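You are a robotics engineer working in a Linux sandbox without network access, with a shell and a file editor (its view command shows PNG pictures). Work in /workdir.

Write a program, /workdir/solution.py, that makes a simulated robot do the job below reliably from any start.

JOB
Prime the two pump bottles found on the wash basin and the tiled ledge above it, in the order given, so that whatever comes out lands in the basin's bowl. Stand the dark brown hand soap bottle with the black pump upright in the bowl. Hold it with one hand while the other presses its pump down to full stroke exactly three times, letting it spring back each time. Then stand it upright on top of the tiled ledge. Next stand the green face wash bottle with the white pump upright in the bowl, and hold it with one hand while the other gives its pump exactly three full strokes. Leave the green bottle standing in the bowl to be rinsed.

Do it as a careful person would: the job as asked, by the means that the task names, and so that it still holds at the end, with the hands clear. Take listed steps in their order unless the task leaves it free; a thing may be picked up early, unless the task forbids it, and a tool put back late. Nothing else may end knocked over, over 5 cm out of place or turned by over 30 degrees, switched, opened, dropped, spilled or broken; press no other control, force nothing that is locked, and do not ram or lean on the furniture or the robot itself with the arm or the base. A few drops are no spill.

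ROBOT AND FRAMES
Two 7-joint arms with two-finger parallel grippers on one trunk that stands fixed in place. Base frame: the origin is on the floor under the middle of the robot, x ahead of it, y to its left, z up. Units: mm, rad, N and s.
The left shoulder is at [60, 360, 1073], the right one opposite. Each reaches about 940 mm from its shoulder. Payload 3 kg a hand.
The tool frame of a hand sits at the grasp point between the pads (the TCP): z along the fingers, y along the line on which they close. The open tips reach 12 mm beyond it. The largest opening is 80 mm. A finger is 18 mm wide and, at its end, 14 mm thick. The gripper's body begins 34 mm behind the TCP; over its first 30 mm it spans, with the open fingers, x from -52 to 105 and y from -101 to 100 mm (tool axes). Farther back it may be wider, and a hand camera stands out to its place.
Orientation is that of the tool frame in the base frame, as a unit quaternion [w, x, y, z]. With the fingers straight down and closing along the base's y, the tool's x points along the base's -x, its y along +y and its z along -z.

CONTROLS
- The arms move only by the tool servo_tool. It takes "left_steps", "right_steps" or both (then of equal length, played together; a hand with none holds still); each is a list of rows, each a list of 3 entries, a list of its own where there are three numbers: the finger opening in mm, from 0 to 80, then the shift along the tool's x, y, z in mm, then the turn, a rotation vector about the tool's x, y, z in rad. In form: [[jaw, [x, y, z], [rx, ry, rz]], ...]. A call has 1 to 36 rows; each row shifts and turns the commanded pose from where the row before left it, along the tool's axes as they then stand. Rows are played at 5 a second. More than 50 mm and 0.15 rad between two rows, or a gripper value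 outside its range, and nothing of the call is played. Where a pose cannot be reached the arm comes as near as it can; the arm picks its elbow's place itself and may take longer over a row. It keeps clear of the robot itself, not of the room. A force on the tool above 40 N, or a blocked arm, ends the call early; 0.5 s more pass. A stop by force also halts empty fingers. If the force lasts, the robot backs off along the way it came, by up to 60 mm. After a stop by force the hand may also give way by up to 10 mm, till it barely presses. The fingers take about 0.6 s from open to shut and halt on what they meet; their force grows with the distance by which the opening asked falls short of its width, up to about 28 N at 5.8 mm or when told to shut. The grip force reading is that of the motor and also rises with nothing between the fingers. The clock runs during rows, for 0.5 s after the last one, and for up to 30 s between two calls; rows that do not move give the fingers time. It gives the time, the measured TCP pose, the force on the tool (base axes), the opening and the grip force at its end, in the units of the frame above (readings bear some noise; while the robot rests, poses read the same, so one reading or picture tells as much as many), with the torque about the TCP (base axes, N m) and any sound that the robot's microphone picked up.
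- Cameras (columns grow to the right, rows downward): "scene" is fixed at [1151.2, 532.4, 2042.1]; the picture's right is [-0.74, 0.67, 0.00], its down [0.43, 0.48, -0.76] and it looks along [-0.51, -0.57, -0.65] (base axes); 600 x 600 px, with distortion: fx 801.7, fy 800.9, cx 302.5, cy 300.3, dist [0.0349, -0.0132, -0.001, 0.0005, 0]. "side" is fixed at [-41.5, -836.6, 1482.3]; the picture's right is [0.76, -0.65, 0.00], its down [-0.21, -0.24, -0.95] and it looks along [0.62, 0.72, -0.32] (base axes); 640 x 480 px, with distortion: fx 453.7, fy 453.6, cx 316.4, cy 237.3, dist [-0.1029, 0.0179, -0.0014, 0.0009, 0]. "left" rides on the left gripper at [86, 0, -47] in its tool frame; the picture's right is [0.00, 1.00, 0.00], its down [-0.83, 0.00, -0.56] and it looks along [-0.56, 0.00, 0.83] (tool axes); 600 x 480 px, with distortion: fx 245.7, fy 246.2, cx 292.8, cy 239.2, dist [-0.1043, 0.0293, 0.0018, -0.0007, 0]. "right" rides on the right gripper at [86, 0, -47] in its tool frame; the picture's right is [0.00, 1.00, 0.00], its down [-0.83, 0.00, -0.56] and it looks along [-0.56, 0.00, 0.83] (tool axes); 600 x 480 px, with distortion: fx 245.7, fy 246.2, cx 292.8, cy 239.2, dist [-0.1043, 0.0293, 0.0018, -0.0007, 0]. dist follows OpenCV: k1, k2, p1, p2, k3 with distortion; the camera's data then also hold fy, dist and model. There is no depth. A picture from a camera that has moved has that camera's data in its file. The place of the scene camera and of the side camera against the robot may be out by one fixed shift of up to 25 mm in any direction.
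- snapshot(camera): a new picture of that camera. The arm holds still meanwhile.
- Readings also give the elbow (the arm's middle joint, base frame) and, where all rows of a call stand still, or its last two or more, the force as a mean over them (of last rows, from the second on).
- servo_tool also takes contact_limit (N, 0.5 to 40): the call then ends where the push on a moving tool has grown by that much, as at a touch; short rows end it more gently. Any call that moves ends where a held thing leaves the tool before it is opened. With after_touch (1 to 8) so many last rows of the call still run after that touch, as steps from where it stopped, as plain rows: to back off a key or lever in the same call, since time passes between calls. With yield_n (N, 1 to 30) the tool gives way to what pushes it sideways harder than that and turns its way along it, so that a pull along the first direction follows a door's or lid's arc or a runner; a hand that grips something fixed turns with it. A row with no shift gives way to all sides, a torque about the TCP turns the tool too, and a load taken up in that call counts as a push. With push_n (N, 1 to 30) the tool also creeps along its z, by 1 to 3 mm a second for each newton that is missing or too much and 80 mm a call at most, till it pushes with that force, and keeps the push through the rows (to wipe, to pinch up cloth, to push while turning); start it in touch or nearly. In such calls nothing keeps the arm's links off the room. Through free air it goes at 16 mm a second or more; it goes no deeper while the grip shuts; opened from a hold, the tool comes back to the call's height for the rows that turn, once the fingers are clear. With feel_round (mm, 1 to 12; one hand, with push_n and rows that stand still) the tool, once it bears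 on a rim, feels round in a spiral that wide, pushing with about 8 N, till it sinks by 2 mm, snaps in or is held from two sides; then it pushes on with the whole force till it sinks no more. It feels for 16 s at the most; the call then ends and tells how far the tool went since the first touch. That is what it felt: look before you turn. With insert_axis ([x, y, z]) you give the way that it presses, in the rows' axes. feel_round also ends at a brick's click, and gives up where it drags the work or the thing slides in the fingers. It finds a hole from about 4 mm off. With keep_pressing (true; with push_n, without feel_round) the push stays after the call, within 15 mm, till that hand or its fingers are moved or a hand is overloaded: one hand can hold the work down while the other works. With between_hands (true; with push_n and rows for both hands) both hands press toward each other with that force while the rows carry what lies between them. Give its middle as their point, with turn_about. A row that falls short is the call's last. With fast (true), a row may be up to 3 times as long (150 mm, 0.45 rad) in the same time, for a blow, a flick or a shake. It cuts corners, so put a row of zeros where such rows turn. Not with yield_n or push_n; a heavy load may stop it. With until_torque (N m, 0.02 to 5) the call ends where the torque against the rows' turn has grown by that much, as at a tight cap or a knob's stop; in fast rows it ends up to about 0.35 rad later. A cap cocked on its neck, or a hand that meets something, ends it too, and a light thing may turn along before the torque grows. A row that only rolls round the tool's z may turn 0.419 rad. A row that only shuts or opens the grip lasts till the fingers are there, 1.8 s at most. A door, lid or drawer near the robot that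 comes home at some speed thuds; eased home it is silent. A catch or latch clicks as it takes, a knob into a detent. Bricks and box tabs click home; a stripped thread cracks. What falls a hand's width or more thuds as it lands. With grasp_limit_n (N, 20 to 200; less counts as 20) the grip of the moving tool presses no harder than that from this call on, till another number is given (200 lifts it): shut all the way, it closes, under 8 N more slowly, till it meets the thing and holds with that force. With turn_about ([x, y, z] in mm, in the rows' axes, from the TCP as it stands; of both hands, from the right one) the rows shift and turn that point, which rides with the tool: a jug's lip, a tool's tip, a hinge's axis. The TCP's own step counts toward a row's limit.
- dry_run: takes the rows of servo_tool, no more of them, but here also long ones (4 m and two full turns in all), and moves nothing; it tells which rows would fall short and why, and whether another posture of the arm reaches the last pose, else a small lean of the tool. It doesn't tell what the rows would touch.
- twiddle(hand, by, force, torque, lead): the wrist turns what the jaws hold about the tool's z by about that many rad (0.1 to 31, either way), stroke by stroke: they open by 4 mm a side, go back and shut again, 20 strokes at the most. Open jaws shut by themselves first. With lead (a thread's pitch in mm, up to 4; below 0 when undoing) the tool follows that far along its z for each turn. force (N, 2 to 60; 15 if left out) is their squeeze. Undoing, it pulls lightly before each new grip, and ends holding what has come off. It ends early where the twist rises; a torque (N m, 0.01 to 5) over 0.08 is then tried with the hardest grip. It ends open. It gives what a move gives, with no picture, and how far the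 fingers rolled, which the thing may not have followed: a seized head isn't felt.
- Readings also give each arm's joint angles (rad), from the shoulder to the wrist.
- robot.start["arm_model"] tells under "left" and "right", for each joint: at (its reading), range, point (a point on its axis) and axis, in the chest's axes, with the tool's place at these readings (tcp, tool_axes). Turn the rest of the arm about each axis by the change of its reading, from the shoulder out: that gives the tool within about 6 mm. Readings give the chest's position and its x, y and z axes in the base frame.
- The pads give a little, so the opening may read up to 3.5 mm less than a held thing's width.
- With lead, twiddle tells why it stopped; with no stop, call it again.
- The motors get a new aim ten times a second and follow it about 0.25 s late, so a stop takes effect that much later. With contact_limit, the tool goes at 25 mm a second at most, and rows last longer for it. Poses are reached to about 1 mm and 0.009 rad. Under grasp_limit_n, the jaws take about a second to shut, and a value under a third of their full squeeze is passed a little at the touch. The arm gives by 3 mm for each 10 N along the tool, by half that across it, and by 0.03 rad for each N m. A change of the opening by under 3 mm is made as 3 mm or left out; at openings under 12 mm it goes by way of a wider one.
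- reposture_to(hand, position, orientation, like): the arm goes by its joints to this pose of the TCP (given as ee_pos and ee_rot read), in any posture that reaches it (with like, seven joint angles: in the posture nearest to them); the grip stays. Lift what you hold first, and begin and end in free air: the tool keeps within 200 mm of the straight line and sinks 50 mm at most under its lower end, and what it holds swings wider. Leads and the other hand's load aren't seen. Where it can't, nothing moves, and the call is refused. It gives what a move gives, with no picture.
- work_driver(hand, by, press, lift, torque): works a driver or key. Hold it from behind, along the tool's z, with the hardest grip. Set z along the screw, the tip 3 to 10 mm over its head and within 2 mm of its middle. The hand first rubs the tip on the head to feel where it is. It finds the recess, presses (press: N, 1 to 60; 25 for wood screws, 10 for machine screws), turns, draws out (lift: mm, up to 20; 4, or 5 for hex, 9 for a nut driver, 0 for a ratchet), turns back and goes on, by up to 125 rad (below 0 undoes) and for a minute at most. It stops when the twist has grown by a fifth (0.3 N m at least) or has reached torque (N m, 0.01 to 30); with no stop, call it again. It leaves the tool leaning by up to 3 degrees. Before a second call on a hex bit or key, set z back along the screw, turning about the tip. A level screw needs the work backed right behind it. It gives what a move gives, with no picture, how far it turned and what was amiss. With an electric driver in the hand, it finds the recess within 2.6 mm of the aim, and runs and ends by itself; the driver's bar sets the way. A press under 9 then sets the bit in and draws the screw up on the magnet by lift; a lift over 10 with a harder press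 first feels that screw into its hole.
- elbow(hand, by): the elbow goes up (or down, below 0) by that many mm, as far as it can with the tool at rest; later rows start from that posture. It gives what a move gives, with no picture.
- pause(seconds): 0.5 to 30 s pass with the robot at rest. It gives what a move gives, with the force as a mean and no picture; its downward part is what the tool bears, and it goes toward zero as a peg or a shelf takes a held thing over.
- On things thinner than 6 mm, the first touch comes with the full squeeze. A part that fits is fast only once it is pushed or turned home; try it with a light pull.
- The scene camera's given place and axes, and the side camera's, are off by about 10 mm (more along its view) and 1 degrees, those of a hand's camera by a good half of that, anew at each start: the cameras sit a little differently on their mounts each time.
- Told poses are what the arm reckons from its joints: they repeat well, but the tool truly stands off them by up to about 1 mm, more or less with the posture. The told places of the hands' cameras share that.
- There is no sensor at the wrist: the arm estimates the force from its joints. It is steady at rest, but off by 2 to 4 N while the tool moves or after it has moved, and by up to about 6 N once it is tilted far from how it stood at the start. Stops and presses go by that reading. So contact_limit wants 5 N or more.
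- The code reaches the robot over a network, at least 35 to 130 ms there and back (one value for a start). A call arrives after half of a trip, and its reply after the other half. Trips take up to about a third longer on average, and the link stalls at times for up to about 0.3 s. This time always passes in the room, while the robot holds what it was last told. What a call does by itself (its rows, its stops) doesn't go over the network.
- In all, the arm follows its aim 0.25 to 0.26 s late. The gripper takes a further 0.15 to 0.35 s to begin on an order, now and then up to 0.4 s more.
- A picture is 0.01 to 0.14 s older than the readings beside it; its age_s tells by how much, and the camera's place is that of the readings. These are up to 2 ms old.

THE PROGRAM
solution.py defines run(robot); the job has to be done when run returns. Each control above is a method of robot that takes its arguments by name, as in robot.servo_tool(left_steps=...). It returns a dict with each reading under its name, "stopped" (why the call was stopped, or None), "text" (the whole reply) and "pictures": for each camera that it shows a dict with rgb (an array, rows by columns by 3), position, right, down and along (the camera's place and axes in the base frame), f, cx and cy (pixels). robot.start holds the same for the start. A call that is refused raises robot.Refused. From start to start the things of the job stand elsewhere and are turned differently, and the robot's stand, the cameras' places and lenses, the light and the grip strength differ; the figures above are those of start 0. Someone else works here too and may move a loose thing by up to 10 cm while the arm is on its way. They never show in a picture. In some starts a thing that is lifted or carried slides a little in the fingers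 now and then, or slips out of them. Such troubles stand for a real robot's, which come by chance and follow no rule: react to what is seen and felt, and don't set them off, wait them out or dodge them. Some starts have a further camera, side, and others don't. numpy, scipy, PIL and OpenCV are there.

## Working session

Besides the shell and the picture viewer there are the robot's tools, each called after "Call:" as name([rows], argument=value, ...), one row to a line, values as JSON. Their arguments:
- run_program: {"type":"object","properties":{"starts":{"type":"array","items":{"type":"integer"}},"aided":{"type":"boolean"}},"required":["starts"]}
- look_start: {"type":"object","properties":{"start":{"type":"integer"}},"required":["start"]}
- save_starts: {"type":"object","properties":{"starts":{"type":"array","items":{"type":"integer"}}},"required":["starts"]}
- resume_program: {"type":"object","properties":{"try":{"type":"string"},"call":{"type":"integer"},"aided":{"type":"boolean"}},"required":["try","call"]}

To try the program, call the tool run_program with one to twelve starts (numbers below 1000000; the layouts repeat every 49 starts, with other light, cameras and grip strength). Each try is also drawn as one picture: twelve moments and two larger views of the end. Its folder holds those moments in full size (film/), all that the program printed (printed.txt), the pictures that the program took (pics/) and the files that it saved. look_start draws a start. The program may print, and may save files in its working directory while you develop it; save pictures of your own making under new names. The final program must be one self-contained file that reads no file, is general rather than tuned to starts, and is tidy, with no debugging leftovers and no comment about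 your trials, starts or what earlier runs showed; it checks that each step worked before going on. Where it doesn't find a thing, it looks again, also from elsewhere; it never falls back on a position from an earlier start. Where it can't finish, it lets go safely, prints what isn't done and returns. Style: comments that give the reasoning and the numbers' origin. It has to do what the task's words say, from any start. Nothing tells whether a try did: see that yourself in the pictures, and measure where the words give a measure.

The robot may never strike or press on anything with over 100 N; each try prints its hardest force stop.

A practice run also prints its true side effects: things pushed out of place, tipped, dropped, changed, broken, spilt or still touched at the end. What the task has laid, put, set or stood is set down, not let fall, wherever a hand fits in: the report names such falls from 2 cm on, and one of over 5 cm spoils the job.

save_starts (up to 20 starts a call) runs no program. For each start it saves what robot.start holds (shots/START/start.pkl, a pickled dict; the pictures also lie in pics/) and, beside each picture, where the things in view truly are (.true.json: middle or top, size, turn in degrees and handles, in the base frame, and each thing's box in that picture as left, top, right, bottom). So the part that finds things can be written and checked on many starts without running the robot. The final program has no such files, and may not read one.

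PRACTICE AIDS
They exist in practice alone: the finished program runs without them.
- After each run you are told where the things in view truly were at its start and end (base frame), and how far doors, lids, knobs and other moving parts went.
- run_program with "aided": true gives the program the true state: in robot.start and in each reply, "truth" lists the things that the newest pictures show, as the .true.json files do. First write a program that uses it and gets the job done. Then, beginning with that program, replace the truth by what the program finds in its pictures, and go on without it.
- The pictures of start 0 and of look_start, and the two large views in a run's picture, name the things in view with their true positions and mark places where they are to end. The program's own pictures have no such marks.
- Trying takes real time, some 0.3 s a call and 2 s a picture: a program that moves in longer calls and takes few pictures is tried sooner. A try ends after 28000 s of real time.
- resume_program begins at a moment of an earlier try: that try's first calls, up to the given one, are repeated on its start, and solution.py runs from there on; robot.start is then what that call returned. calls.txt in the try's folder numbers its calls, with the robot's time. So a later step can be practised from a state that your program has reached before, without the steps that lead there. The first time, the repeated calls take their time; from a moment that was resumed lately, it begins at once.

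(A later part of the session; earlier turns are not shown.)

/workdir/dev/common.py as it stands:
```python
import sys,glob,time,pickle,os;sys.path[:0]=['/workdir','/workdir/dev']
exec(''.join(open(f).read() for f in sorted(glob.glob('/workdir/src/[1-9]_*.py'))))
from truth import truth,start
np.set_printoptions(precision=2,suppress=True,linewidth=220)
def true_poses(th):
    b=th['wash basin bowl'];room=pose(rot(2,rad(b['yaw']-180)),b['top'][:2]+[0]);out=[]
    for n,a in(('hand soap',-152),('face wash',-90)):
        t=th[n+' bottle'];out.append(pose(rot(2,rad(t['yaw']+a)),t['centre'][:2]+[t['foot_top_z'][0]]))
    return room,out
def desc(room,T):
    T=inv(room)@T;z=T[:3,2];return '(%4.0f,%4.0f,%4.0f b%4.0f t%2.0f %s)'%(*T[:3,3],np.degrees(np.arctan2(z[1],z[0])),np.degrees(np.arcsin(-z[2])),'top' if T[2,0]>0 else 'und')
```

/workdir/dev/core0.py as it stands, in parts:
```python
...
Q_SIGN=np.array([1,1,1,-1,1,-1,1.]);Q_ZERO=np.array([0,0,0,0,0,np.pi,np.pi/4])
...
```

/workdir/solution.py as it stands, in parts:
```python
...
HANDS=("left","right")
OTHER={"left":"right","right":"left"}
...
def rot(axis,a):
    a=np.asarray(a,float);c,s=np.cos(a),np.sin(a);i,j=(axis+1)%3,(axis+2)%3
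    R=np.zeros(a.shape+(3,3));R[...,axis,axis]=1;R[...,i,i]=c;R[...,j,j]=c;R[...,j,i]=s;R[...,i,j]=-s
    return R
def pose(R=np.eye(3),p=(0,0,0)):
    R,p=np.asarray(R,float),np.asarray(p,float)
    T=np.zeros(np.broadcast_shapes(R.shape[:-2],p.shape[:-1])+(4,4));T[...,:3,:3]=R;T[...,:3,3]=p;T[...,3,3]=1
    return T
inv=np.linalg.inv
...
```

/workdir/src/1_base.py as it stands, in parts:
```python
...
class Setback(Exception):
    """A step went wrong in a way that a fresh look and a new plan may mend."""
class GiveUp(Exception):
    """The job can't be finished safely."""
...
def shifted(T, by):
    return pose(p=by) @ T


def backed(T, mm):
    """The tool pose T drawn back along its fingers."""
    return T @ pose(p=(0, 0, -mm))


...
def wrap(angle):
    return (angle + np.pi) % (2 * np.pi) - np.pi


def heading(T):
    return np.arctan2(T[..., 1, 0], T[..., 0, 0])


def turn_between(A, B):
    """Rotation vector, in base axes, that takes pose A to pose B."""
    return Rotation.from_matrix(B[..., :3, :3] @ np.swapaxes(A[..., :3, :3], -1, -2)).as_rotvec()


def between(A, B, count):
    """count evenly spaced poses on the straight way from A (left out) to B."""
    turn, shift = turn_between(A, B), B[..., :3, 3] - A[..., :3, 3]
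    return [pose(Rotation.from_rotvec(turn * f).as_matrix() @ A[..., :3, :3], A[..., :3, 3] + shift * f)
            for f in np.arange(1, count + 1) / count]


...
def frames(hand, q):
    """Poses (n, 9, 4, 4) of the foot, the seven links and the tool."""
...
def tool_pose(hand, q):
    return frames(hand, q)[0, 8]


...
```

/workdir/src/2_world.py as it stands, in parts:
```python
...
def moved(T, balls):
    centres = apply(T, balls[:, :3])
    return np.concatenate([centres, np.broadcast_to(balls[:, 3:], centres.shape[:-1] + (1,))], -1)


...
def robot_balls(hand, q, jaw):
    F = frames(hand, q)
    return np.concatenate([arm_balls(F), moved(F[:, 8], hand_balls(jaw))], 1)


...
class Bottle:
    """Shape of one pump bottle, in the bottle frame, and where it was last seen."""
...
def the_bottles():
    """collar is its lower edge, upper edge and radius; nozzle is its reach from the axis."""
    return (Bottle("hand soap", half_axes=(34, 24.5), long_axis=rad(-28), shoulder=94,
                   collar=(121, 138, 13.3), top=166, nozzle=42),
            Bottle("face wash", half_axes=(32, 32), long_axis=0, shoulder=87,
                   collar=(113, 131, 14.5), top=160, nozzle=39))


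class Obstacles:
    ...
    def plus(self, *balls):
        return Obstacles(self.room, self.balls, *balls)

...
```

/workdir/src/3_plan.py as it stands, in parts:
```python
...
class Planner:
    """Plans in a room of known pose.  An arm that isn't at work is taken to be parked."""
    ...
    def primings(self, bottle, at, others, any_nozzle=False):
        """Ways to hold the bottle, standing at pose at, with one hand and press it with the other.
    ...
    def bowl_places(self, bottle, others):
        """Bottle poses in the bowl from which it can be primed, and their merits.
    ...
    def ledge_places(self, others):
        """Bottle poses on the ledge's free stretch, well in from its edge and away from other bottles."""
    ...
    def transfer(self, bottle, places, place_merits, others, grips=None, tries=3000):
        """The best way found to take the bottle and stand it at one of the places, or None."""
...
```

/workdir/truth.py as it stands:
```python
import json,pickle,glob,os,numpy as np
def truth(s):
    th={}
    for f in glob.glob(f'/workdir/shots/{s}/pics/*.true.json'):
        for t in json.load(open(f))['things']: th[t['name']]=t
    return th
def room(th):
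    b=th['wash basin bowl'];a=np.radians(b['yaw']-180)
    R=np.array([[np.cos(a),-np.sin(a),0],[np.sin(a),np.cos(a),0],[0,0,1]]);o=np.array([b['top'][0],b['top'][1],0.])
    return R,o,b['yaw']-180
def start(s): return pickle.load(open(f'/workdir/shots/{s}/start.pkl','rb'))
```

View /workdir/view/a.png

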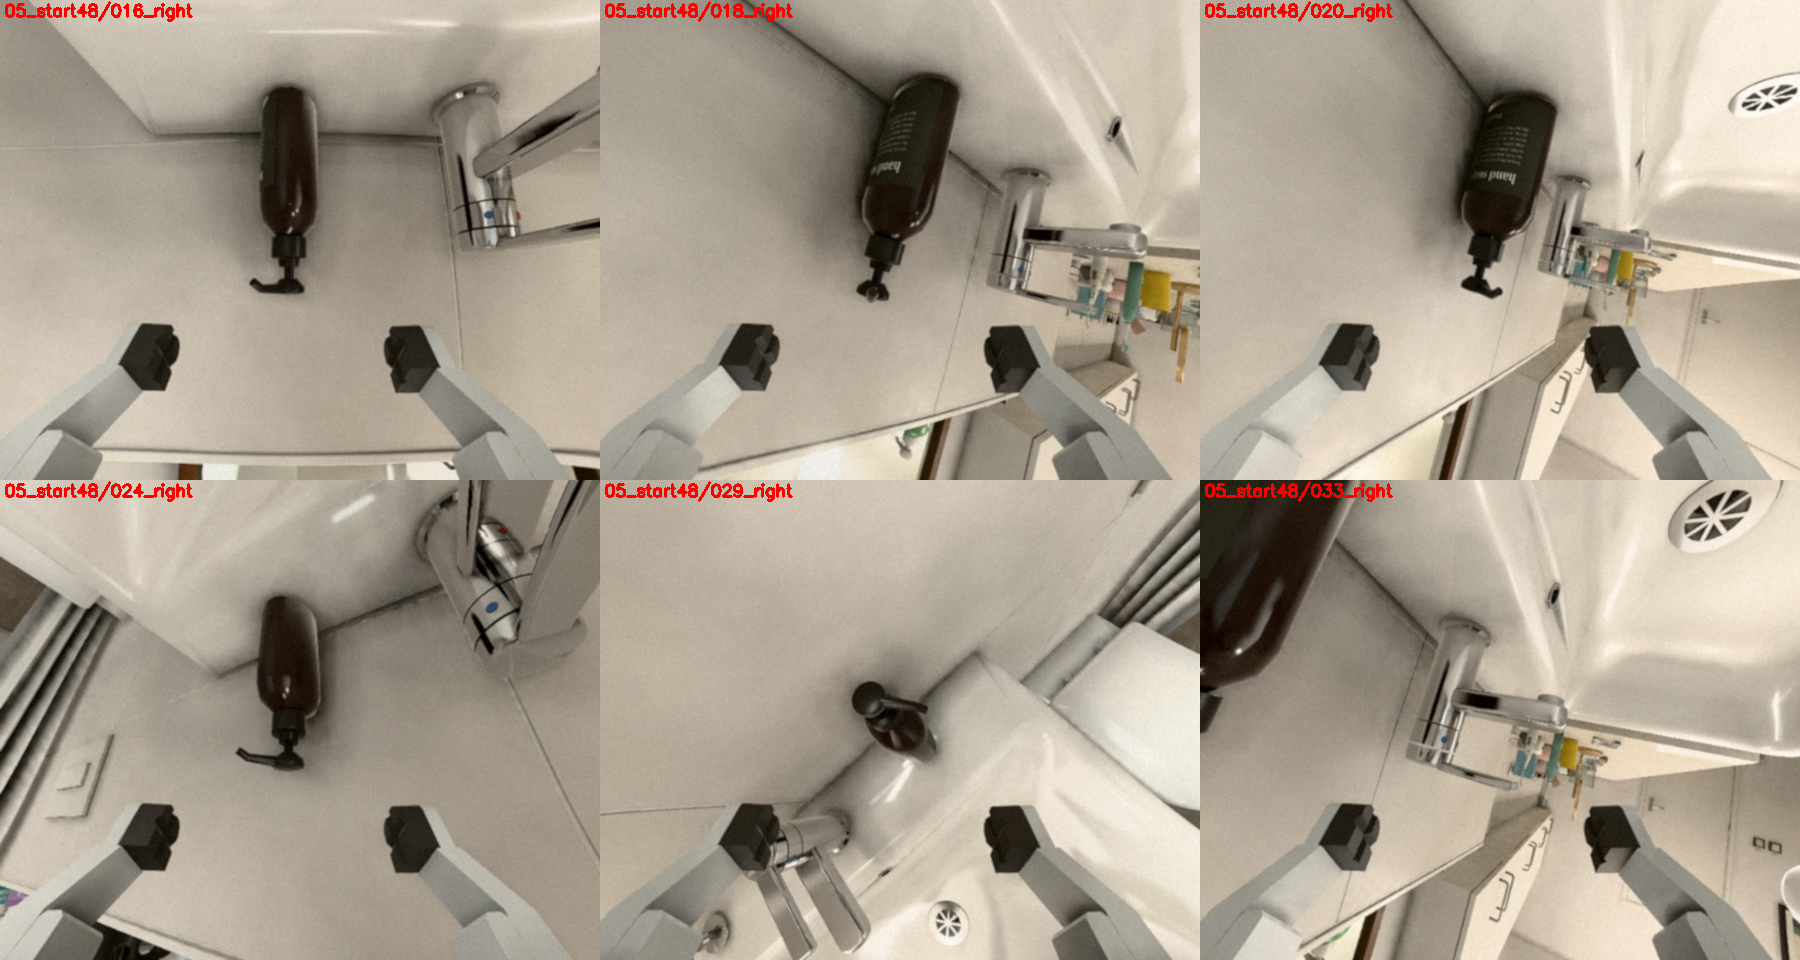

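```bash
cd /workdir; cat dev/hops.py; export OMP_NUM_THREADS=1; python3 dev/hops.py | cut -c1-220 | tail -70
```

```text
from ba import *
import sys
st,log=pickle.load(open(sys.argv[1]+'/log.pkl','rb'));cur=dict(st);w=World(pose(p=(3600,105,0)))
for name,k,r in log:
    if name=='reposture_to':
        h=k['hand'];q=np.array(k['like']);q1=np.array(r[h+'_joint angles']);qo=np.array(r[OTHER[h]+'_joint angles'])
        if np.abs(q1-q).max()>.045: print(h,q,q1-q,'clear %.0f %.0f lim %.2f t %.1f step %.2f'%(w.clear(h,q,qo)[0],w.clear(h,q1,qo)[0],limit_margin(q),r['t']-cur['t'],np.abs(q1-cur[h+'_joint angles']).max()))
    cur.update(r)
print(sum(n=='reposture_to' for n,_,_ in log))Traceback (most recent call last):
  File "/workdir/dev/hops.py", line 3, in <module>
    st,log=pickle.load(open(sys.argv[1]+'/log.pkl','rb'));cur=dict(st);w=World(pose(p=(3600,105,0)))
                            ~~~~~~~~^^^
IndexError: list index out of range
```

```bash
cd /workdir; export OMP_NUM_THREADS=1; python3 dev/hops.py runs/005_start48 | cut -c1-220 | tail -40; python3 - <<'E'
import pickle
st,log=pickle.load(open('/workdir/runs/005_start48/log.pkl','rb'))
for n,k,r in log:
    if n=='reposture_to': print(r['text'][:700]);break
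print([ (i,r['text'][:200]) for i,(n,k,r) in enumerate(log) if n=='reposture_to' and not r['text'].startswith('t')][:3])
E
```

```text
right [ 0.51 -0.33  0.23  1.61 -0.71  1.78  0.31] [ 1.05 -0.04 -0.72 -0.04 -0.3   0.24  0.17] clear 198 190 lim 1.34 t 2.4 step 1.04
right [-1.18 -0.14  1.93  2.03 -0.59  0.98  0.68] [ 0.08 -0.03 -0.09  0.    0.04 -0.02 -0.02] clear 154 145 lim 0.93 t 2.1 step 0.83
right [-1.03 -0.14  1.8   2.07 -0.77  0.97 -0.13] [-0.05  0.02  0.06 -0.01 -0.02  0.02  0.01] clear 151 156 lim 0.96 t 1.8 step 0.78
right [-1.04  0.26  1.78  2.63 -0.03 -0.2   0.31] [-0.   -0.01 -0.01 -0.   -0.06 -0.    0.05] clear 163 163 lim 0.38 t 1.0 step 0.15
right [-1.05  0.23  1.82  2.62  0.04 -0.21  0.38] [ 0.   -0.01 -0.02  0.   -0.07 -0.    0.06] clear 163 163 lim 0.37 t 0.8 step 0.08
right [-1.04  0.18  1.84  2.61  0.1  -0.23  0.42] [-0.01 -0.01 -0.01 -0.   -0.08  0.    0.07] clear 167 168 lim 0.35 t 0.9 step 0.05
right [-1.08  0.13  1.85  2.51  0.01 -0.08  0.61] [-0.   -0.    0.02  0.    0.06 -0.   -0.06] clear 199 198 lim 0.50 t 1.2 step 0.15
right [-1.16 -0.4   2.03  1.92 -0.08  0.79  1.31] [ 0.04 -0.04 -0.06 -0.    0.06  0.   -0.04] clear 75 65 lim 0.77 t 1.7 step 0.70
right [-1.18 -0.55  2.08  1.77 -0.11  1.    1.47] [ 0.03 -0.04 -0.05 -0.    0.05  0.   -0.03] clear 42 33 lim 0.60 t 1.0 step 0.21
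right [-1.07 -0.4   2.01  1.94  0.04  0.94  1.22] [ 0.03 -0.03 -0.04 -0.    0.05  0.   -0.03] clear 68 60 lim 0.85 t 1.1 step 0.16
right [-1.02 -0.13  1.98  2.2   0.15  0.9   0.87] [ 0.08 -0.02 -0.08  0.    0.04 -0.   -0.03] clear 145 138 lim 0.84 t 1.2 step 0.34
right [-0.54 -0.71  0.89  2.25  0.54  1.42  0.12] [ 0.05  0.03 -0.03  0.01 -0.03 -0.02  0.02] clear 59 70 lim 0.79 t 1.6 step 0.48
left [ 1.15 -0.17 -0.77  2.19  1.23  1.44 -1.24] [-0.05  0.01  0.04 -0.    0.01  0.01 -0.01] clear 25 26 lim 0.85 t 1.4 step 0.35
left [ 1.71 -0.66 -1.14  2.45  1.56  0.85 -1.66] [-0.04  0.05  0.02 -0.    0.02  0.05  0.  ] clear 17 18 lim 0.58 t 0.8 step 0.04
left [ 1.7  -0.75 -1.09  2.53  1.71  0.74 -1.57] [-0.04  0.05  0.03  0.    0.03  0.05  0.  ] clear 15 15 lim 0.50 t 1.0 step 0.16
left [ 1.69 -0.95 -0.98  2.71  2.05  0.51 -1.39] [-0.07  0.07  0.05  0.02  0.01  0.08  0.05] clear 46 46 lim 0.33 t 1.2 step 0.32
left [ 1.34 -0.86 -0.77  2.44 -1.41  0.77 -1.38] [-0.07  0.04  0.03  0.01  0.04 -0.06 -0.01] clear 150 151 lim 0.59 t 1.9 step 0.86
left [ 1.28 -0.86 -0.72  2.37 -2.28  0.81 -1.39] [-0.08  0.05  0.04 -0.01  0.01 -0.05  0.05] clear 177 181 lim 0.58 t 2.0 step 0.89
left [ 1.47 -0.52 -0.8   2.02 -1.8   1.19 -0.84] [-0.12  0.05  0.06 -0.    0.05 -0.07  0.02] clear 241 237 lim 1.02 t 1.5 step 0.52
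left [ 1.75 -0.24 -0.91  1.68 -1.34  1.63 -0.33] [-0.11  0.03  0.08  0.01  0.03 -0.03 -0.01] clear 229 228 lim 1.11 t 1.4 step 0.48
left [ 1.95 -0.29 -1.11  1.42 -1.05  1.66  0.27] [-0.06  0.03  0.03  0.    0.04 -0.03 -0.01] clear 233 236 lim 0.91 t 1.6 step 0.59
left [ 2.26 -0.36 -1.4   1.17 -0.79  1.73  0.87] [-0.03  0.05 -0.03  0.01  0.06 -0.03 -0.02] clear 239 243 lim 0.60 t 1.6 step 0.60
left [ 1.93 -0.5  -1.2   1.71 -1.33  1.23  0.57] [-0.06  0.06  0.    0.    0.07 -0.06 -0.01] clear 270 268 lim 0.94 t 1.8 step 0.54
left [ 1.7   0.07 -1.29  1.56 -0.7   1.11  1.47] [-0.05 -0.01  0.06 -0.   -0.01  0.    0.01] clear 208 210 lim 0.60 t 2.1 step 0.93
left [ 1.56 -0.71 -1.11  1.68 -0.49  1.22  1.47] [-0.05  0.06 -0.    0.01  0.08 -0.03 -0.05] clear 252 248 lim 0.60 t 1.6 step 0.45
left [ 1.2  -0.98 -0.67  2.   -1.02  1.28  1.32] [-0.15  0.09  0.02  0.01  0.13 -0.11 -0.07] clear 226 217 lim 0.75 t 1.6 step 0.48
left [ 1.62 -0.86 -0.89  1.9  -0.74  0.98  1.21] [-0.06  0.05  0.01  0.01  0.08 -0.04 -0.04] clear 256 251 lim 0.86 t 1.7 step 0.51
left [ 2.2  -0.84 -1.13  1.78 -0.58  0.79  1.17] [-0.04  0.05 -0.01  0.01  0.08 -0.03 -0.05] clear 273 273 lim 0.67 t 1.7 step 0.60
left [ 1.35 -0.93 -1.24  2.56  0.03  1.1   1.47] [-0.02  0.05  0.02 -0.    0.05  0.   -0.05] clear 162 163 lim 0.48 t 2.3 step 0.83
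62
t: 1.7
left_ee_pos: [275.7, 337.2, 1465.3]
left_ee_rot: [0.002, 0.001, 1.0, -0.001]
left_wrist_force: [2.7, -0.6, 0.1]
left_wrist_torque: [0.13, 0.35, 0.09]
left_opening: 80.0
left_grasp_force: 0.0
left_joint angles: [0.386, -0.665, -0.103, 1.576, -0.082, 2.222, 0.251]
left_elbow: [-58.1, 417.0, 1371.8]
right_ee_pos: [308.3, -133.6, 1514.9]
right_ee_rot: [0.0, 0.0, 1.0, 0.0]
right_wrist_force: [0.3, -0.1, 0.4]
right_wrist_torque: [-0.02, 0.05, 0.02]
right_opening: 80.0
right_grasp_force: 0.1
right_joint angles: [0.543, -0.182, 0.143, 0.995, 0.035, 2.327, 0.709]
right_elbow: [74.0, -338.0, 1399.1]
chest position: [-0.2, -0.1, 1073.0]
chest axes: [[1.0, 0.0001, 0.0], [-0.0001, 1.0, 0.0], [0.0,
[]
```

```bash
cd /workdir; cat > src/4_arms.py <<'E'

# ------------------------------------------------------------------- moving

class Arms:
    """The robot's controls, and the readings that they gave last."""

    HOP = 0.7       # rad; on so short a hop reposture_to keeps near the planned line

    def __init__(self, robot):
        self.robot, self.readings = robot, dict(robot.start)
        self.jaw = {hand: 80.0 for hand in HANDS}

    def call(self, name, **arguments):
        try:
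            reply = getattr(self.robot, name)(**arguments)
        except self.robot.Refused as refusal:
            raise Setback(f"{name} was refused: {refusal}") from None
        self.readings.update(reply)
        return reply

    def joints(self, hand):
        return np.array(self.readings[hand + "_joint angles"], float)

    def tool(self, hand):
        w, x, y, z = self.readings[hand + "_ee_rot"]
        return pose(Rotation.from_quat([x, y, z, w]).as_matrix(), self.readings[hand + "_ee_pos"])

    def opening(self, hand):
        return self.readings[hand + "_opening"]

    def lift_force(self, hand):
        """Upward force on the tool."""
        return self.readings[hand + "_wrist_force"][2]

    def picture(self, camera):
        return self.call("snapshot", camera=camera)["pictures"][camera]

    def play(self, hand, steps, **limits):
        """Play pose steps, each in the tool's own axes; returns why that was stopped, or None."""
        rows = [[self.jaw[hand], step[:3, 3].tolist(), Rotation.from_matrix(step[:3, :3]).as_rotvec().tolist()]
                for step in steps]
        for i in range(0, len(rows), 36):
            stopped = self.call("servo_tool", **{hand + "_steps": rows[i:i + 36]}, **limits)["stopped"]
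            if stopped:
                return stopped
        return None

    def set_jaw(self, hand, jaw):
        """The fingers need up to 0.75 s to begin and 0.6 s to move: six rows and the call's half second."""
        self.jaw[hand] = float(jaw)
        self.play(hand, [pose()] * 6)

    def try_glide(self, hand, way, step=20.0, **limits):
        """Go in straight lines through the poses, step mm (or step / 250 rad) to a row."""
        poses = [self.tool(hand)]
        for goal in way:
            length = max(norm(goal[:3, 3] - poses[-1][:3, 3]), 250 * norm(turn_between(poses[-1], goal)))
            poses += between(poses[-1], goal, int(length / step) + 1)
        return self.play(hand, [inv(a) @ b for a, b in zip(poses, poses[1:])], **limits)

    def glide(self, hand, way, step=20.0, **limits):
        """As try_glide, but the last pose has to be reached."""
        stopped = self.try_glide(hand, way, step, **limits)
        miss = norm(self.tool(hand)[:3, 3] - way[-1][:3, 3])
        if stopped or miss > 12:
            raise Setback(f"the {hand} hand stayed {miss:.0f} mm short: {stopped}")

    def hop_along(self, hand, route):
        """Go through the route's joint postures; False where the arm took up another posture."""
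        for start, end in zip(route, route[1:]):
            count = int(np.abs(end - start).max() / self.HOP) + 1
            for q in np.linspace(start, end, count + 1)[1:]:
                T = tool_pose(hand, q)
                x, y, z, w = Rotation.from_matrix(T[:3, :3]).as_quat().tolist()
                reply = self.call("reposture_to", hand=hand, position=T[:3, 3].tolist(),
                                  orientation=[w, x, y, z], like=q.tolist())
                if reply["stopped"] or np.abs(self.joints(hand) - q).max() > 0.25:
                    return False
        return True
E
cat > dev/stub.py <<'E'

class Eyes:
    def __init__(self, arms):
        self.arms=arms;self.th={}
        self.read(arms.readings)
    def read(self,r):
        for t in r.get('truth',[]): self.th[t['name']]=t
    def find_room(self):
        b=self.th['wash basin bowl'];self.room=pose(rot(2,rad(b['yaw']-180)),b['top'][:2]+[0]);return self.room
    def place(self,bottle):
        t=self.th[bottle.name+' bottle'];a=-152 if bottle.name=='hand soap' else -90
        if t['tilt']>2: print('  truth',t)
        if t['tilt']>20: raise GiveUp('fallen')
        bottle.pose=pose(rot(2,rad(t['yaw']+a)),t['centre'][:2]+[t['foot_top_z'][0]])
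    def look(self,bottle,camera):
        self.arms.picture(camera);self.read(self.arms.readings);self.place(bottle);return True
E
cat > src/6_job.py <<'E'

# ------------------------------------------------------------------ the job

class Job:
    STROKES = 3
    TRIES = 5       # for each step

    def __init__(self, robot):
        self.arms = Arms(robot)
        self.eyes = Eyes(self.arms)
        self.bottles = the_bottles()
        self.plan = None
        self.way_out = {hand: [] for hand in HANDS}     # poses that lead back to free air
        self.strokes = {bottle.name: 0 for bottle in self.bottles}

    def others(self, bottle):
        return [other for other in self.bottles if other is not bottle]

    def obstacles(self, hand):
        other = OTHER[hand]
        return self.plan.empty.plus(robot_balls(other, self.arms.joints(other), self.arms.opening(other))[0],
                                    *(moved(b.pose, b.balls) for b in self.bottles if b.pose is not None))

    def travel(self, hand, goal):
        for _ in range(self.TRIES):
            if np.abs(self.arms.joints(hand) - goal).max() < 0.02:
                return
            route = self.plan.route(hand, self.arms.joints(hand), goal, self.obstacles(hand), self.arms.opening(hand))
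            if route is None:
                break
            if self.arms.hop_along(hand, route):
                return
        raise Setback(f"the {hand} arm found no way")

    def park(self, hand):
        if np.abs(self.arms.joints(hand) - self.plan.parking[hand]).max() > 0.2:
            self.travel(hand, self.plan.parking[hand])

    def withdraw(self, hand):
        way, self.way_out[hand] = self.way_out[hand], []
        if way:
            self.arms.glide(hand, way)

    def take_hold(self, visit, bottle, width):
        """Bring the open hand round the bottle, looking on the way, and shut it."""
        arms, hand, (target, stand_off, stage) = self.arms, visit.hand, visit.way
        planned = bottle.pose
        self.park(OTHER[hand])
        self.travel(hand, visit.track[-1])
        arms.jaw[hand] = float(visit.jaw)
        self.way_out[hand] = [stage]
        for short in (STAND_OFF, 28):
            arms.glide(hand, [backed(target, short)])
            if not self.eyes.look(bottle, hand):
                raise Setback(f"the {bottle.name} bottle isn't where it was")
            shift = bottle.pose[:3, 3] - planned[:3, 3]
            if norm(shift) > 10 or abs(wrap(heading(bottle.pose) - heading(planned))) > rad(15):
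                raise Setback(f"the {bottle.name} bottle isn't where it was")
            target = shifted(visit.way[0], shift)
            self.way_out[hand] = [backed(target, STAND_OFF), stage]
        arms.glide(hand, [target], step=8)
        arms.set_jaw(hand, 0)
        print('grip', hand, arms.opening(hand), arms.readings[hand + '_grasp_force'], arms.readings[hand + '_wrist_force'])  # DEV
        if not width - 5 < arms.opening(hand) < width + 4:
            arms.set_jaw(hand, visit.jaw)
            raise Setback(f"the fingers missed the {bottle.name} bottle")
        return target

    def set_down(self, hand, end):
        arms = self.arms
        arms.glide(hand, [shifted(end, HOVER * UP)], step=8)
        stopped = arms.try_glide(hand, [shifted(end, -8 * UP)], step=2, contact_limit=6)
        print('down', stopped and stopped[:30], arms.tool(hand)[:3, 3] - end[:3, 3], arms.readings[hand + '_wrist_force'], arms.opening(hand))  # DEV
        if not stopped:
            raise Setback("the bottle met no ground")

    def move(self, bottle, transfer):
        arms, hand = self.arms, transfer.visit.hand
        grip = self.take_hold(transfer.visit, bottle, transfer.width)
        lift, via, over, end = transfer.carry
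        arms.glide(hand, [shifted(lift, grip[:3, 3] - transfer.visit.way[0][:3, 3])], step=8)
        print('lifted', arms.opening(hand), arms.readings[hand + '_wrist_force'])  # DEV
        arms.glide(hand, [via, over], step=16)
        self.set_down(hand, end)
        bottle.pose = end @ inv(transfer.tool)
        arms.set_jaw(hand, transfer.visit.jaw)
        self.way_out[hand] = transfer.away[1:]
        arms.glide(hand, [backed(arms.tool(hand), STAND_OFF)], step=12)
        seen = self.eyes.look(bottle, hand)
        print('placed', (inv(end @ inv(transfer.tool)) @ bottle.pose)[:3, 3], np.degrees(heading(inv(end @ inv(transfer.tool)) @ bottle.pose)))  # DEV
        self.withdraw(hand)
        if not seen:
            raise Setback(f"the {bottle.name} bottle isn't where it was put")

    def stroke(self, hand, bottom, bottle):
        arms = self.arms
        stopped = arms.try_glide(hand, [shifted(bottom, -12 * UP)], step=1.5, contact_limit=28)
        self.eyes.look(bottle, 'scene')  # DEV
        print('stroke', stopped and stopped[:30], arms.tool(hand)[:3, 3] - bottom[:3, 3], arms.readings[hand + '_wrist_force'], arms.readings[OTHER[hand] + '_wrist_force'], self.eyes.th[bottle.name + ' pump']['now'])  # DEV
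        arms.glide(hand, [shifted(bottom, (Bottle.STROKE + 7) * UP)], step=4)
        self.eyes.look(bottle, 'scene')  # DEV
        print('up', self.eyes.th[bottle.name + ' pump']['now'], arms.readings[hand + '_wrist_force'])  # DEV

    def prime(self, bottle, priming):
        arms, holder, presser = self.arms, priming.hold.hand, priming.press.hand
        planned = bottle.pose
        self.take_hold(priming.hold, bottle, priming.width)
        bottom, above, stage = priming.press.way
        bottom = shifted(bottom, bottle.pose[:3, 3] - planned[:3, 3])
        arms.set_jaw(presser, 0)
        self.travel(presser, priming.press.track[-1])
        self.way_out[presser] = [above, stage]
        arms.glide(presser, [above])
        arms.glide(presser, [shifted(bottom, (Bottle.STROKE + 7) * UP)], step=8)
        while self.strokes[bottle.name] < self.STROKES:
            self.stroke(presser, bottom, bottle)
            self.strokes[bottle.name] += 1
        self.withdraw(presser)
        self.park(presser)
        arms.set_jaw(holder, priming.hold.jaw)
        self.withdraw(holder)

    def do(self):
        soap, wash = self.bottles
        self.plan = plan = Planner(self.eyes.find_room(), np.random.default_rng(0))
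        for bottle in self.bottles:
            self.eyes.place(bottle)
        for bottle in self.bottles:
            others = self.others(bottle)
            for what in ('in', 'prime', 'out')[:3 if bottle is soap else 2]:
                for _ in range(3):
                    try:
                        print('--', bottle.name, what, self.arms.readings['t'])
                        if what == 'prime':
                            self.prime(bottle, plan.primings(bottle, bottle.pose, others)[0])
                        else:
                            places, merits = plan.bowl_places(bottle, others) if what == 'in' else plan.ledge_places(others)
                            self.move(bottle, plan.transfer(bottle, places, merits - merits.max(), others))
                        break
                    except Setback as e:
                        print('SETBACK', e)
                        for hand in HANDS:
                            self.withdraw(hand)
                        self.eyes.look(bottle, 'scene')
        for hand in HANDS:
            self.park(hand)


def run(robot):
    job = Job(robot)
    try:
        job.do()
    except GiveUp as reason:
        print("Not finished:", reason)
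E
cat > dev/devhook.py <<'E'

import pickle as _pickle, time as _time, traceback as _tb
np.set_printoptions(precision=1, suppress=True, linewidth=200)
_LOG = []
_call0, _run0 = Arms.call, run
def _call(self, name, **k):
    q0 = {h: self.joints(h) for h in HANDS}
    try:
        r = _call0(self, name, **k)
    except Setback as e:
        print('  REFUSED', len(_LOG), str(e)[:200]); raise
    _LOG.append((name, k, dict(r)))
    if name == 'reposture_to':
        d = np.abs(self.joints(k['hand']) - k['like']).max()
        if d > .2 or r['stopped']: print('  HOP', len(_LOG), k['hand'], 'off %.2f' % d, r['stopped'])
    return r
Arms.call = _call
def run(robot):
    try: _run0(robot)
    except Exception: _tb.print_exc(); print(_tb.format_exc()[-900:])
    finally:
        print('calls', len(_LOG), 'cpu %.0f' % _time.process_time())
        _pickle.dump((robot.start, _LOG), open('log.pkl', 'wb'))
E
cat > build.py <<'E'
"""python3 build.py final|dev|stub"""
import sys,glob,re
mode=sys.argv[1];parts=sorted(glob.glob('/workdir/src/[1-9]_*.py'))
if mode=='stub': parts=[p for p in parts if '/5_' not in p];parts.insert(-1,'/workdir/dev/stub.py')
text='\n'.join(open(p).read().rstrip('\n')+'\n' for p in parts)
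if mode=='final': text=''.join(l for l in text.splitlines(True) if '# DEV' not in l)
else: text+=open('/workdir/dev/devhook.py').read()
text=re.sub(r'\n{2,}(# -{10})',r'\n\n\n\1',text)
compile(text,'solution.py','exec');open('/workdir/solution.py','w').write(text);print(mode,text.count('\n'),'lines')
E
python3 build.py stub
```

```text
stub 975 lines
```

Call:
run_program(starts=[2], aided=true)

```text
start 2: the program ran to its end; ended at 348 s after 170 calls; force stops 0; side effects: none; picture: runs/006_start2/film.png
truly, at the start (base frame, mm): hand soap bottle middle [596.0, -59.0, 949.0], turned 179.0 degrees; wash basin bowl top [360.0, 5.0, 766.0], turned 180.0 degrees; hand soap pump middle [602.0, -56.0, 1041.0], slid to -0.0 (shut 0.0, open 11.0); tiled ledge top [750.0, -350.0, 1195.0], turned 180.0 degrees; face wash bottle middle [730.0, 171.0, 1261.0], turned 127.0 degrees; face wash pump middle [734.0, 174.0, 1349.0], slid to -0.0 (shut 0.0, open 11.0)
truly, at the end (base frame, mm): hand soap bottle middle [720.0, -35.0, 1264.0], turned 162.0 degrees; wash basin bowl top [360.0, 5.0, 766.0], turned 180.0 degrees; hand soap pump middle [726.0, -34.0, 1356.0], slid to -0.0 (shut 0.0, open 11.0); tiled ledge top [750.0, -350.0, 1195.0], turned 180.0 degrees; face wash bottle middle [370.0, 84.0, 833.0], turned 170.0 degrees; face wash pump middle [371.0, 90.0, 921.0], slid to -0.0 (shut 0.0, open 11.0); vanity mirror glass middle [456.0, 870.0, 1050.0], turned to 0.0 degrees (shut 0.0, open 50.0)
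truly, parts that move: hand soap pump slides from 0 (shut) to 11 (open) mm: -0 at the start, -0 to 6.9 on the way, -0 at the end; face wash pump slides from 0 (shut) to 11 (open) mm: -0 at the start, -0 to 6.5 on the way, -0 at the end; basin tap lever turns from 0 (shut) to 24 (open) degrees: -0 at the start, -0 to -0 on the way, -0 at the end; basin tap collar turns from -45 (shut) to 45 (open) degrees: 0 at the start, 0 to 0 on the way, -0 at the end; vanity mirror glass turns from 0 (shut) to 50 (open) degrees: 0 at the start, 0 to 0 on the way, 0 at the end; dental wall cabinet right door turns from 0 (shut) to 100 (open) degrees: 0 at the start, 0 to 0 on the way, 0 at the end; full flush key slides from 0 (shut) to 5 (open) mm: -0 at the start, -0 to -0 on the way, -0 at the end
-- hand soap in 0.0
grip left 27.6 32.1 [-1.6, 2.0, 1.8]
lifted 27.6 [-0.1, 1.8, -3.6]
down stopped in row 13 (left hand): [-0.1  1.4  0.4] [-0.1, 2.2, -1.1] 27.6
placed [ 0.9  0.3 -0.5] -3.832464913920808e-15
-- hand soap prime 49.3
  HOP 29 right off 2.78 None
  HOP 36 right off 0.34 None
grip right 27.6 31.6 [0.3, -0.3, -1.2]
stroke stopped in row 20 (left hand): [-0.8 -0.8  5.5] [-3.5, 3.8, 14.1] [2.3, -1.4, -1.7] 6.8
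up -0.0 [-0.8, 0.0, 0.0]
stroke stopped in row 16 (left hand): [ 0.3 -0.2  5.6] [-1.9, 3.9, 13.1] [2.1, -2.4, -1.3] 6.9
up -0.0 [0.3, 0.2, -0.2]
stroke stopped in row 16 (left hand): [-0.3  0.4  5.9] [-2.8, 2.4, 13.8] [2.8, -0.7, -1.1] 6.8
up -0.0 [-0.2, 0.1, -0.7]
-- hand soap out 147.7
grip left 27.6 32.2 [-2.0, 0.8, 2.8]
lifted 27.6 [-1.1, 1.2, -1.2]
down stopped in row 15 (left hand): [ 0.1  0.9 -0.5] [-0.8, 0.1, 0.6] 27.6
placed [0. 0. 0.] 1.2675246575742027e-15
-- face wash in 203.3
grip left 28.3 32.4 [-1.7, 1.6, 3.4]
lifted 28.3 [-0.4, 1.0, -3.6]
down stopped in row 14 (left hand): [-0.1 -0.3  0.2] [-0.7, -0.1, 0.3] 28.3
placed [0.8 1.2 0.5] 7.093627072363142e-16
-- face wash prime 253.1
grip right 28.1 32.2 [0.1, -2.3, -0.6]
stroke stopped in row 21 (left hand): [ 0.6 -0.6  3.7] [-4.3, 3.9, 12.7] [1.4, -0.8, 0.1] 6.5
up -0.0 [-2.5, -0.7, -1.1]
stroke stopped in row 17 (left hand): [-0.5  0.8  3.7] [-3.6, 4.0, 14.1] [-0.9, -1.8, 0.3] 6.5
up -0.0 [-1.2, -0.5, -0.5]
stroke stopped in row 16 (left hand): [0.  0.2 3.9] [-3.7, 3.5, 13.1] [1.2, -1.3, -1.1] 6.5
up -0.0 [-1.0, -0.1, -2.0]
calls 170 cpu 39
```

```bash
cd /workdir; cat > dev/log.py <<'E'
import pickle,sys,numpy as np
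np.set_printoptions(precision=2,suppress=True,linewidth=200)
st,log=pickle.load(open(sys.argv[1]+'/log.pkl','rb'))
a,b=(int(sys.argv[2]),int(sys.argv[3])) if len(sys.argv)>3 else (0,len(log))
for i,(n,k,r) in list(enumerate(log,1))[a-1 if a else 0:b]:
    if n=='snapshot': print(i,n,k['camera'],r.get('t'));continue
    h=k.get('hand') or ('left' if 'left_steps' in k else 'right')
    print(i,n[:5],h[0],r['t'],len(k.get(h+'_steps',[])),r[h+'_ee_pos'],'F',r[h+'_wrist_force'],'o',r[h+'_opening'],(np.array(k['like']),np.array(r[h+'_joint angles'])) if 'like' in k and len(sys.argv)>4 else '',r['stopped'] or '')
E
python3 dev/log.py runs/006_start2 44 66 | cut -c1-420;python3 dev/log.py runs/006_start2 27 38 q| cut -c1-420
```

```text
44 servo r 97.8 6 [369.8, 83.3, 899.1] F [0.3, -0.3, -1.2] o 27.6  
45 servo l 100.5 6 [210.2, 771.3, 1338.4] F [-0.3, 0.3, -0.2] o 0.0  
46 repos l 102.3 0 [324.3, 676.0, 1320.3] F [-1.9, 2.6, 0.6] o 0.0  
47 repos l 104.2 0 [402.2, 559.5, 1287.2] F [-2.4, 2.4, 0.7] o 0.0  
48 repos l 106.2 0 [444.7, 418.7, 1236.0] F [-0.3, 0.9, -0.4] o 0.0  
49 repos l 108.7 0 [427.7, 252.9, 1168.5] F [1.0, 0.9, -1.3] o 0.0  
50 repos l 110.5 0 [318.6, 96.0, 1090.9] F [-0.4, 0.5, 0.4] o 0.0  
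51 servo l 112.3 6 [370.2, 86.6, 992.8] F [-0.6, 0.8, -0.2] o 0.0  
52 servo l 114.1 6 [369.0, 86.0, 951.0] F [-1.4, -0.6, -1.0] o 0.0  
53 servo l 118.8 21 [369.2, 85.2, 938.5] F [-3.5, 3.8, 14.1] o 0.0  stopped in row 20 (left hand): the force on the tool changed by as much as was asked; the commanded pose now lies on the row's line, as far along as the tool got
54 snapshot scene None
55 servo l 120.4 4 [369.9, 86.5, 946.4] F [-0.8, 0.0, 0.0] o 0.0  
56 snapshot scene None
57 servo l 124.2 17 [370.3, 85.8, 938.6] F [-1.9, 3.9, 13.1] o 0.0  stopped in row 16 (left hand): the force on the tool changed by as much as was asked; the commanded pose now lies on the row's line, as far along as the tool got
58 snapshot scene None
59 servo l 125.8 4 [369.2, 86.6, 946.4] F [0.3, 0.2, -0.2] o 0.0  
60 snapshot scene None
61 servo l 129.7 17 [369.7, 86.4, 938.9] F [-2.8, 2.4, 13.8] o 0.0  stopped in row 16 (left hand): the force on the tool changed by as much as was asked; the commanded pose now lies on the row's line, as far along as the tool got
62 snapshot scene None
63 servo l 131.2 4 [369.4, 87.0, 945.8] F [-0.2, 0.1, -0.7] o 0.0  
64 snapshot scene None
65 servo l 133.8 9 [319.2, 95.5, 1091.2] F [-0.5, 0.6, -2.3] o 0.0  
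66 repos l 135.8 0 [429.0, 249.1, 1165.5] F [-0.6, -1.4, -1.4] o 0.0  
27 repos r 67.3 0 [498.7, -215.7, 1283.1] F [0.9, -2.0, -1.1] o 79.9 (array([-0.86, -0.38,  0.63,  2.02,  1.15,  1.87, -1.89]), array([-0.78, -0.36,  0.56,  2.02,  1.13,  1.84, -1.88])) 
28 repos r 68.8 0 [392.0, 27.2, 1285.3] F [0.4, -3.7, -3.9] o 79.9 (array([-0.66, -0.41,  0.93,  2.19,  1.73,  1.93, -2.43]), array([-0.59, -0.38,  0.87,  2.19,  1.7 ,  1.89, -2.43])) 
29 repos r 75.1 0 [233.4, 160.3, 1273.9] F [0.9, -2.4, -5.2] o 79.9 (array([-0.47, -0.45,  1.23,  2.35,  2.3 ,  1.99, -2.97]), array([ 2.31, -0.48, -1.26,  2.28,  1.73,  1.26, -3.26])) 
30 repos r 77.8 0 [288.1, 147.5, 1384.0] F [1.4, -2.1, -5.6] o 79.9 (array([ 1.75, -0.38, -0.77,  2.15,  1.82,  1.16, -3.05]), array([ 1.68, -0.36, -0.72,  2.15,  1.84,  1.18, -3.04])) 
31 repos r 79.5 0 [324.9, 160.8, 1431.9] F [2.8, -0.8, -3.5] o 79.9 (array([ 1.18, -0.27, -0.27,  2.02,  1.92,  1.05, -2.83]), array([ 1.15, -0.27, -0.24,  2.01,  1.92,  1.06, -2.83])) 
32 repos r 81.1 0 [384.2, 182.7, 1437.0] F [0.6, -3.0, -3.1] o 79.9 (array([ 0.62, -0.17,  0.23,  1.89,  2.01,  0.94, -2.62]), array([ 0.61, -0.17,  0.23,  1.88,  2.01,  0.94, -2.62])) 
33 repos r 82.8 0 [468.8, 178.1, 1436.3] F [1.7, -0.8, -5.3] o 79.9 (array([ 0.05, -0.06,  0.73,  1.75,  2.11,  0.83, -2.4 ]), array([ 0.08, -0.06,  0.7 ,  1.75,  2.1 ,  0.83, -2.4 ])) 
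34 repos r 84.5 0 [555.9, 124.2, 1474.0] F [1.0, -2.9, -5.4] o 79.9 (array([-0.51,  0.05,  1.23,  1.62,  2.2 ,  0.73, -2.19]), array([-0.45,  0.04,  1.16,  1.62,  2.2 ,  0.73, -2.19])) 
35 repos r 86.2 0 [440.8, 160.0, 1335.9] F [1.8, -1.1, -3.4] o 79.9 (array([-0.65,  0.62,  1.65,  2.06,  2.25,  1.11, -2.82]), array([-0.65,  0.6 ,  1.64,  2.06,  2.27,  1.12, -2.81])) 
36 repos r 88.0 0 [284.7, -3.1, 1455.7] F [1.5, -1.3, -8.0] o 79.9 (array([-0.78,  1.2 ,  2.07,  2.5 ,  2.3 ,  1.48, -3.45]), array([-1.04,  0.85,  2.19,  2.54,  2.54,  1.74, -3.21])) 
37 repos r 89.5 0 [308.3, 86.9, 1204.6] F [1.1, -1.6, -5.0] o 79.9 (array([-1.03,  0.71,  1.93,  2.67,  2.47,  1.24, -3.26]), array([-1.02,  0.72,  1.93,  2.67,  2.46,  1.23, -3.26])) 
38 repos r 91.1 0 [300.1, 10.2, 951.3] F [0.2, -2.6, -2.2] o 79.9 (array([-1.01,  0.56,  1.68,  2.81,  2.4 ,  0.73, -3.31]), array([-1.03,  0.52,  1.7 ,  2.81,  2.4 ,  0.77, -3.28])) 
```

View /workdir/runs/006_start2/film.png

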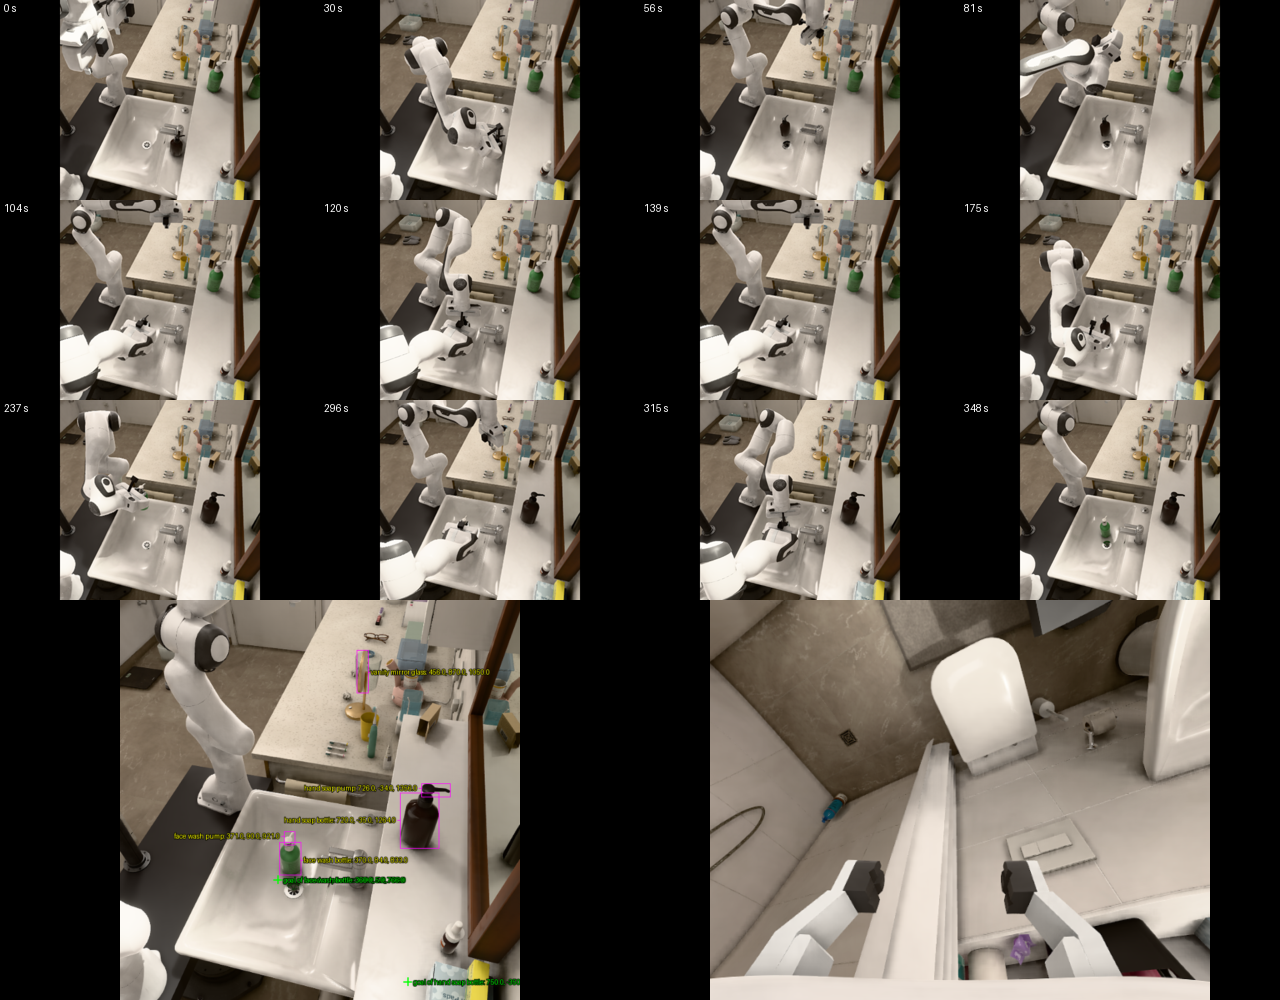

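```bash
cd /workdir; cat > dev/hops2.py <<'E'
from common import *
def jac(q):
    F=frames('right',q);axes=F[:,1:8,:3,2]*Q_SIGN[:,None]
    return np.concatenate([np.cross(axes,F[:,8:,:3,3]-F[:,1:8,:3,3])/1000,axes],2)[0].T
D=[]
for run in sorted(glob.glob('/workdir/runs/*/log.pkl')):
    st,log=pickle.load(open(run,'rb'));cur=dict(st)
    for i,(name,k,r) in enumerate(log):
        if name=='reposture_to' and 'like' in k:
            h=k['hand'];q=np.array(k['like']);q1=np.array(r[h+'_joint angles']);q0=np.array(cur[h+'_joint angles'])
            u,s,vt=np.linalg.svd(jac(q));n=vt[-1]*np.sign(vt[-1][0])
            D.append((run[14:17],i+1,h,q0,q,q1,n,n@(q1-q),s[-1],np.array(cur[OTHER[h]+'_joint angles'])))
        cur.update(r)
if __name__=='__main__':
    ok=[d for d in D if np.abs(d[5]-d[4]).max()<.25];print(len(D),len(ok))
    A=np.array([np.r_[d[6],-d[6]*d[4]] for d in ok]);y=np.array([d[7] for d in ok])
    x=np.linalg.lstsq(A,y,rcond=None)[0];print('w',x[7:]*100,'rest',x[:7]/x[7:],'res',(A@x-y).std(),y.std())
    mid=(Q_LOW+Q_HIGH)/2;mid[3]=1.57
    for d in D:
        g=d[6]@(mid-d[4])
        if np.abs(d[5]-d[4]).max()>.1:
            F=frames(d[2],d[4])[0];print(d[0],d[1],d[2][0],'s %.2f g %.2f sv %.3f'%(d[7],g,d[8]),d[4],'elb',F[4,:3,3].round(),'tcp',F[8,:3,3].round(),'z',F[8,:3,2])
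    print(np.array(sorted([(d[6]@(mid-d[4]),d[7]) for d in ok]))[::4].T)
E
python3 dev/hops2.py
```

```text
143 140
w [ 0.87 11.31  6.79 -9.67 10.48  2.8   5.88] rest [-7.8   0.34 -0.57  5.52 -0.17  1.68  0.24] res 0.0546178544232245 0.07739509506995382
005 2 r s 1.34 g -0.64 sv 0.151 [ 0.51 -0.33  0.23  1.61 -0.71  1.78  0.31] elb [  27. -357. 1398.] tcp [ 444. -174. 1447.] z [ 0.47 -0.52 -0.72]
005 128 l s -0.16 g -2.02 sv 0.160 [ 1.47 -0.52 -0.8   2.02 -1.8   1.19 -0.84] elb [ 108.  473. 1376.] tcp [ 630.  228. 1398.] z [ 0.9   0.41 -0.15]
005 129 l s -0.14 g -2.29 sv 0.111 [ 1.75 -0.24 -0.91  1.68 -1.34  1.63 -0.33] elb [ 129.  374. 1392.] tcp [ 590.  169. 1407.] z [ 0.66  0.63 -0.41]
005 141 l s -0.26 g -2.08 sv 0.195 [ 1.2  -0.98 -0.67  2.   -1.02  1.28  1.32] elb [  26.  589. 1303.] tcp [ 535.  417. 1412.] z [ 0.71  0.04 -0.71]
006 4 l s -0.26 g -0.72 sv 0.102 [ 0.91 -0.   -0.09  1.2  -0.27  2.    0.08] elb [ 116.  301. 1389.] tcp [ 432.   49. 1403.] z [ 0.13  0.21 -0.97]
006 21 l s 0.16 g -1.02 sv 0.187 [ 1.   -0.1  -0.36  1.94 -0.43  1.7  -0.41] elb [ 109.  337. 1395.] tcp [ 476.  167. 1162.] z [-0.07  0.53 -0.84]
006 29 r s 2.43 g 1.48 sv 0.106 [-0.47 -0.45  1.23  2.35  2.3   1.99 -2.97] elb [  -6. -239. 1369.] tcp [ 233.  160. 1274.] z [-0.6   0.7   0.39]
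006 36 r s -0.61 g -0.25 sv 0.203 [-0.78  1.2   2.07  2.5   2.3   1.48 -3.45] elb [ 310. -507. 1224.] tcp [ 285.   -3. 1456.] z [0.09 0.14 0.99]
006 79 r s 0.20 g 1.42 sv 0.186 [-1.39 -0.12  0.52  2.6   1.12  0.91 -1.63] elb [ 106. -386. 1395.] tcp [ 404. -632.  949.] z [ 0.58  0.35 -0.74]
006 84 l s -0.16 g -0.40 sv 0.159 [ 0.62  0.05  0.02  1.65 -0.35  2.03 -0.56] elb [ 139.  302. 1385.] tcp [ 468.  153. 1211.] z [-0.25  0.57 -0.78]
006 117 l s 0.17 g -0.76 sv 0.187 [ 0.96 -0.05 -0.08  1.91 -0.33  1.87 -0.6 ] elb [ 103.  310. 1393.] tcp [ 383.   83. 1154.] z [-0.11  0.61 -0.78]
006 169 r s -0.18 g 1.50 sv 0.177 [-1.49 -0.05  0.58  1.99  0.34  1.7  -1.29] elb [ 109. -409. 1392.] tcp [ 385. -662. 1113.] z [-0.04  0.55 -0.83]
[[-2.47 -2.17 -2.   -1.67 -1.37 -1.1  -1.03 -0.99 -0.88 -0.76 -0.72 -0.61 -0.54 -0.45 -0.39 -0.35 -0.22 -0.11 -0.03  0.15  0.33  0.39  0.45  0.5   0.63  0.79  0.94  0.94  1.24  1.34  1.41  1.54  1.68  1.99  2.22]
 [-0.09 -0.13 -0.12 -0.13 -0.09 -0.07 -0.03 -0.05 -0.09  0.17 -0.26 -0.04 -0.04 -0.03  0.06 -0.01  0.03  0.01  0.    0.03  0.02  0.    0.03 -0.08 -0.01  0.08 -0.05 -0.04 -0.    0.05  0.08  0.11  0.11 -0.08  0.09]]
```

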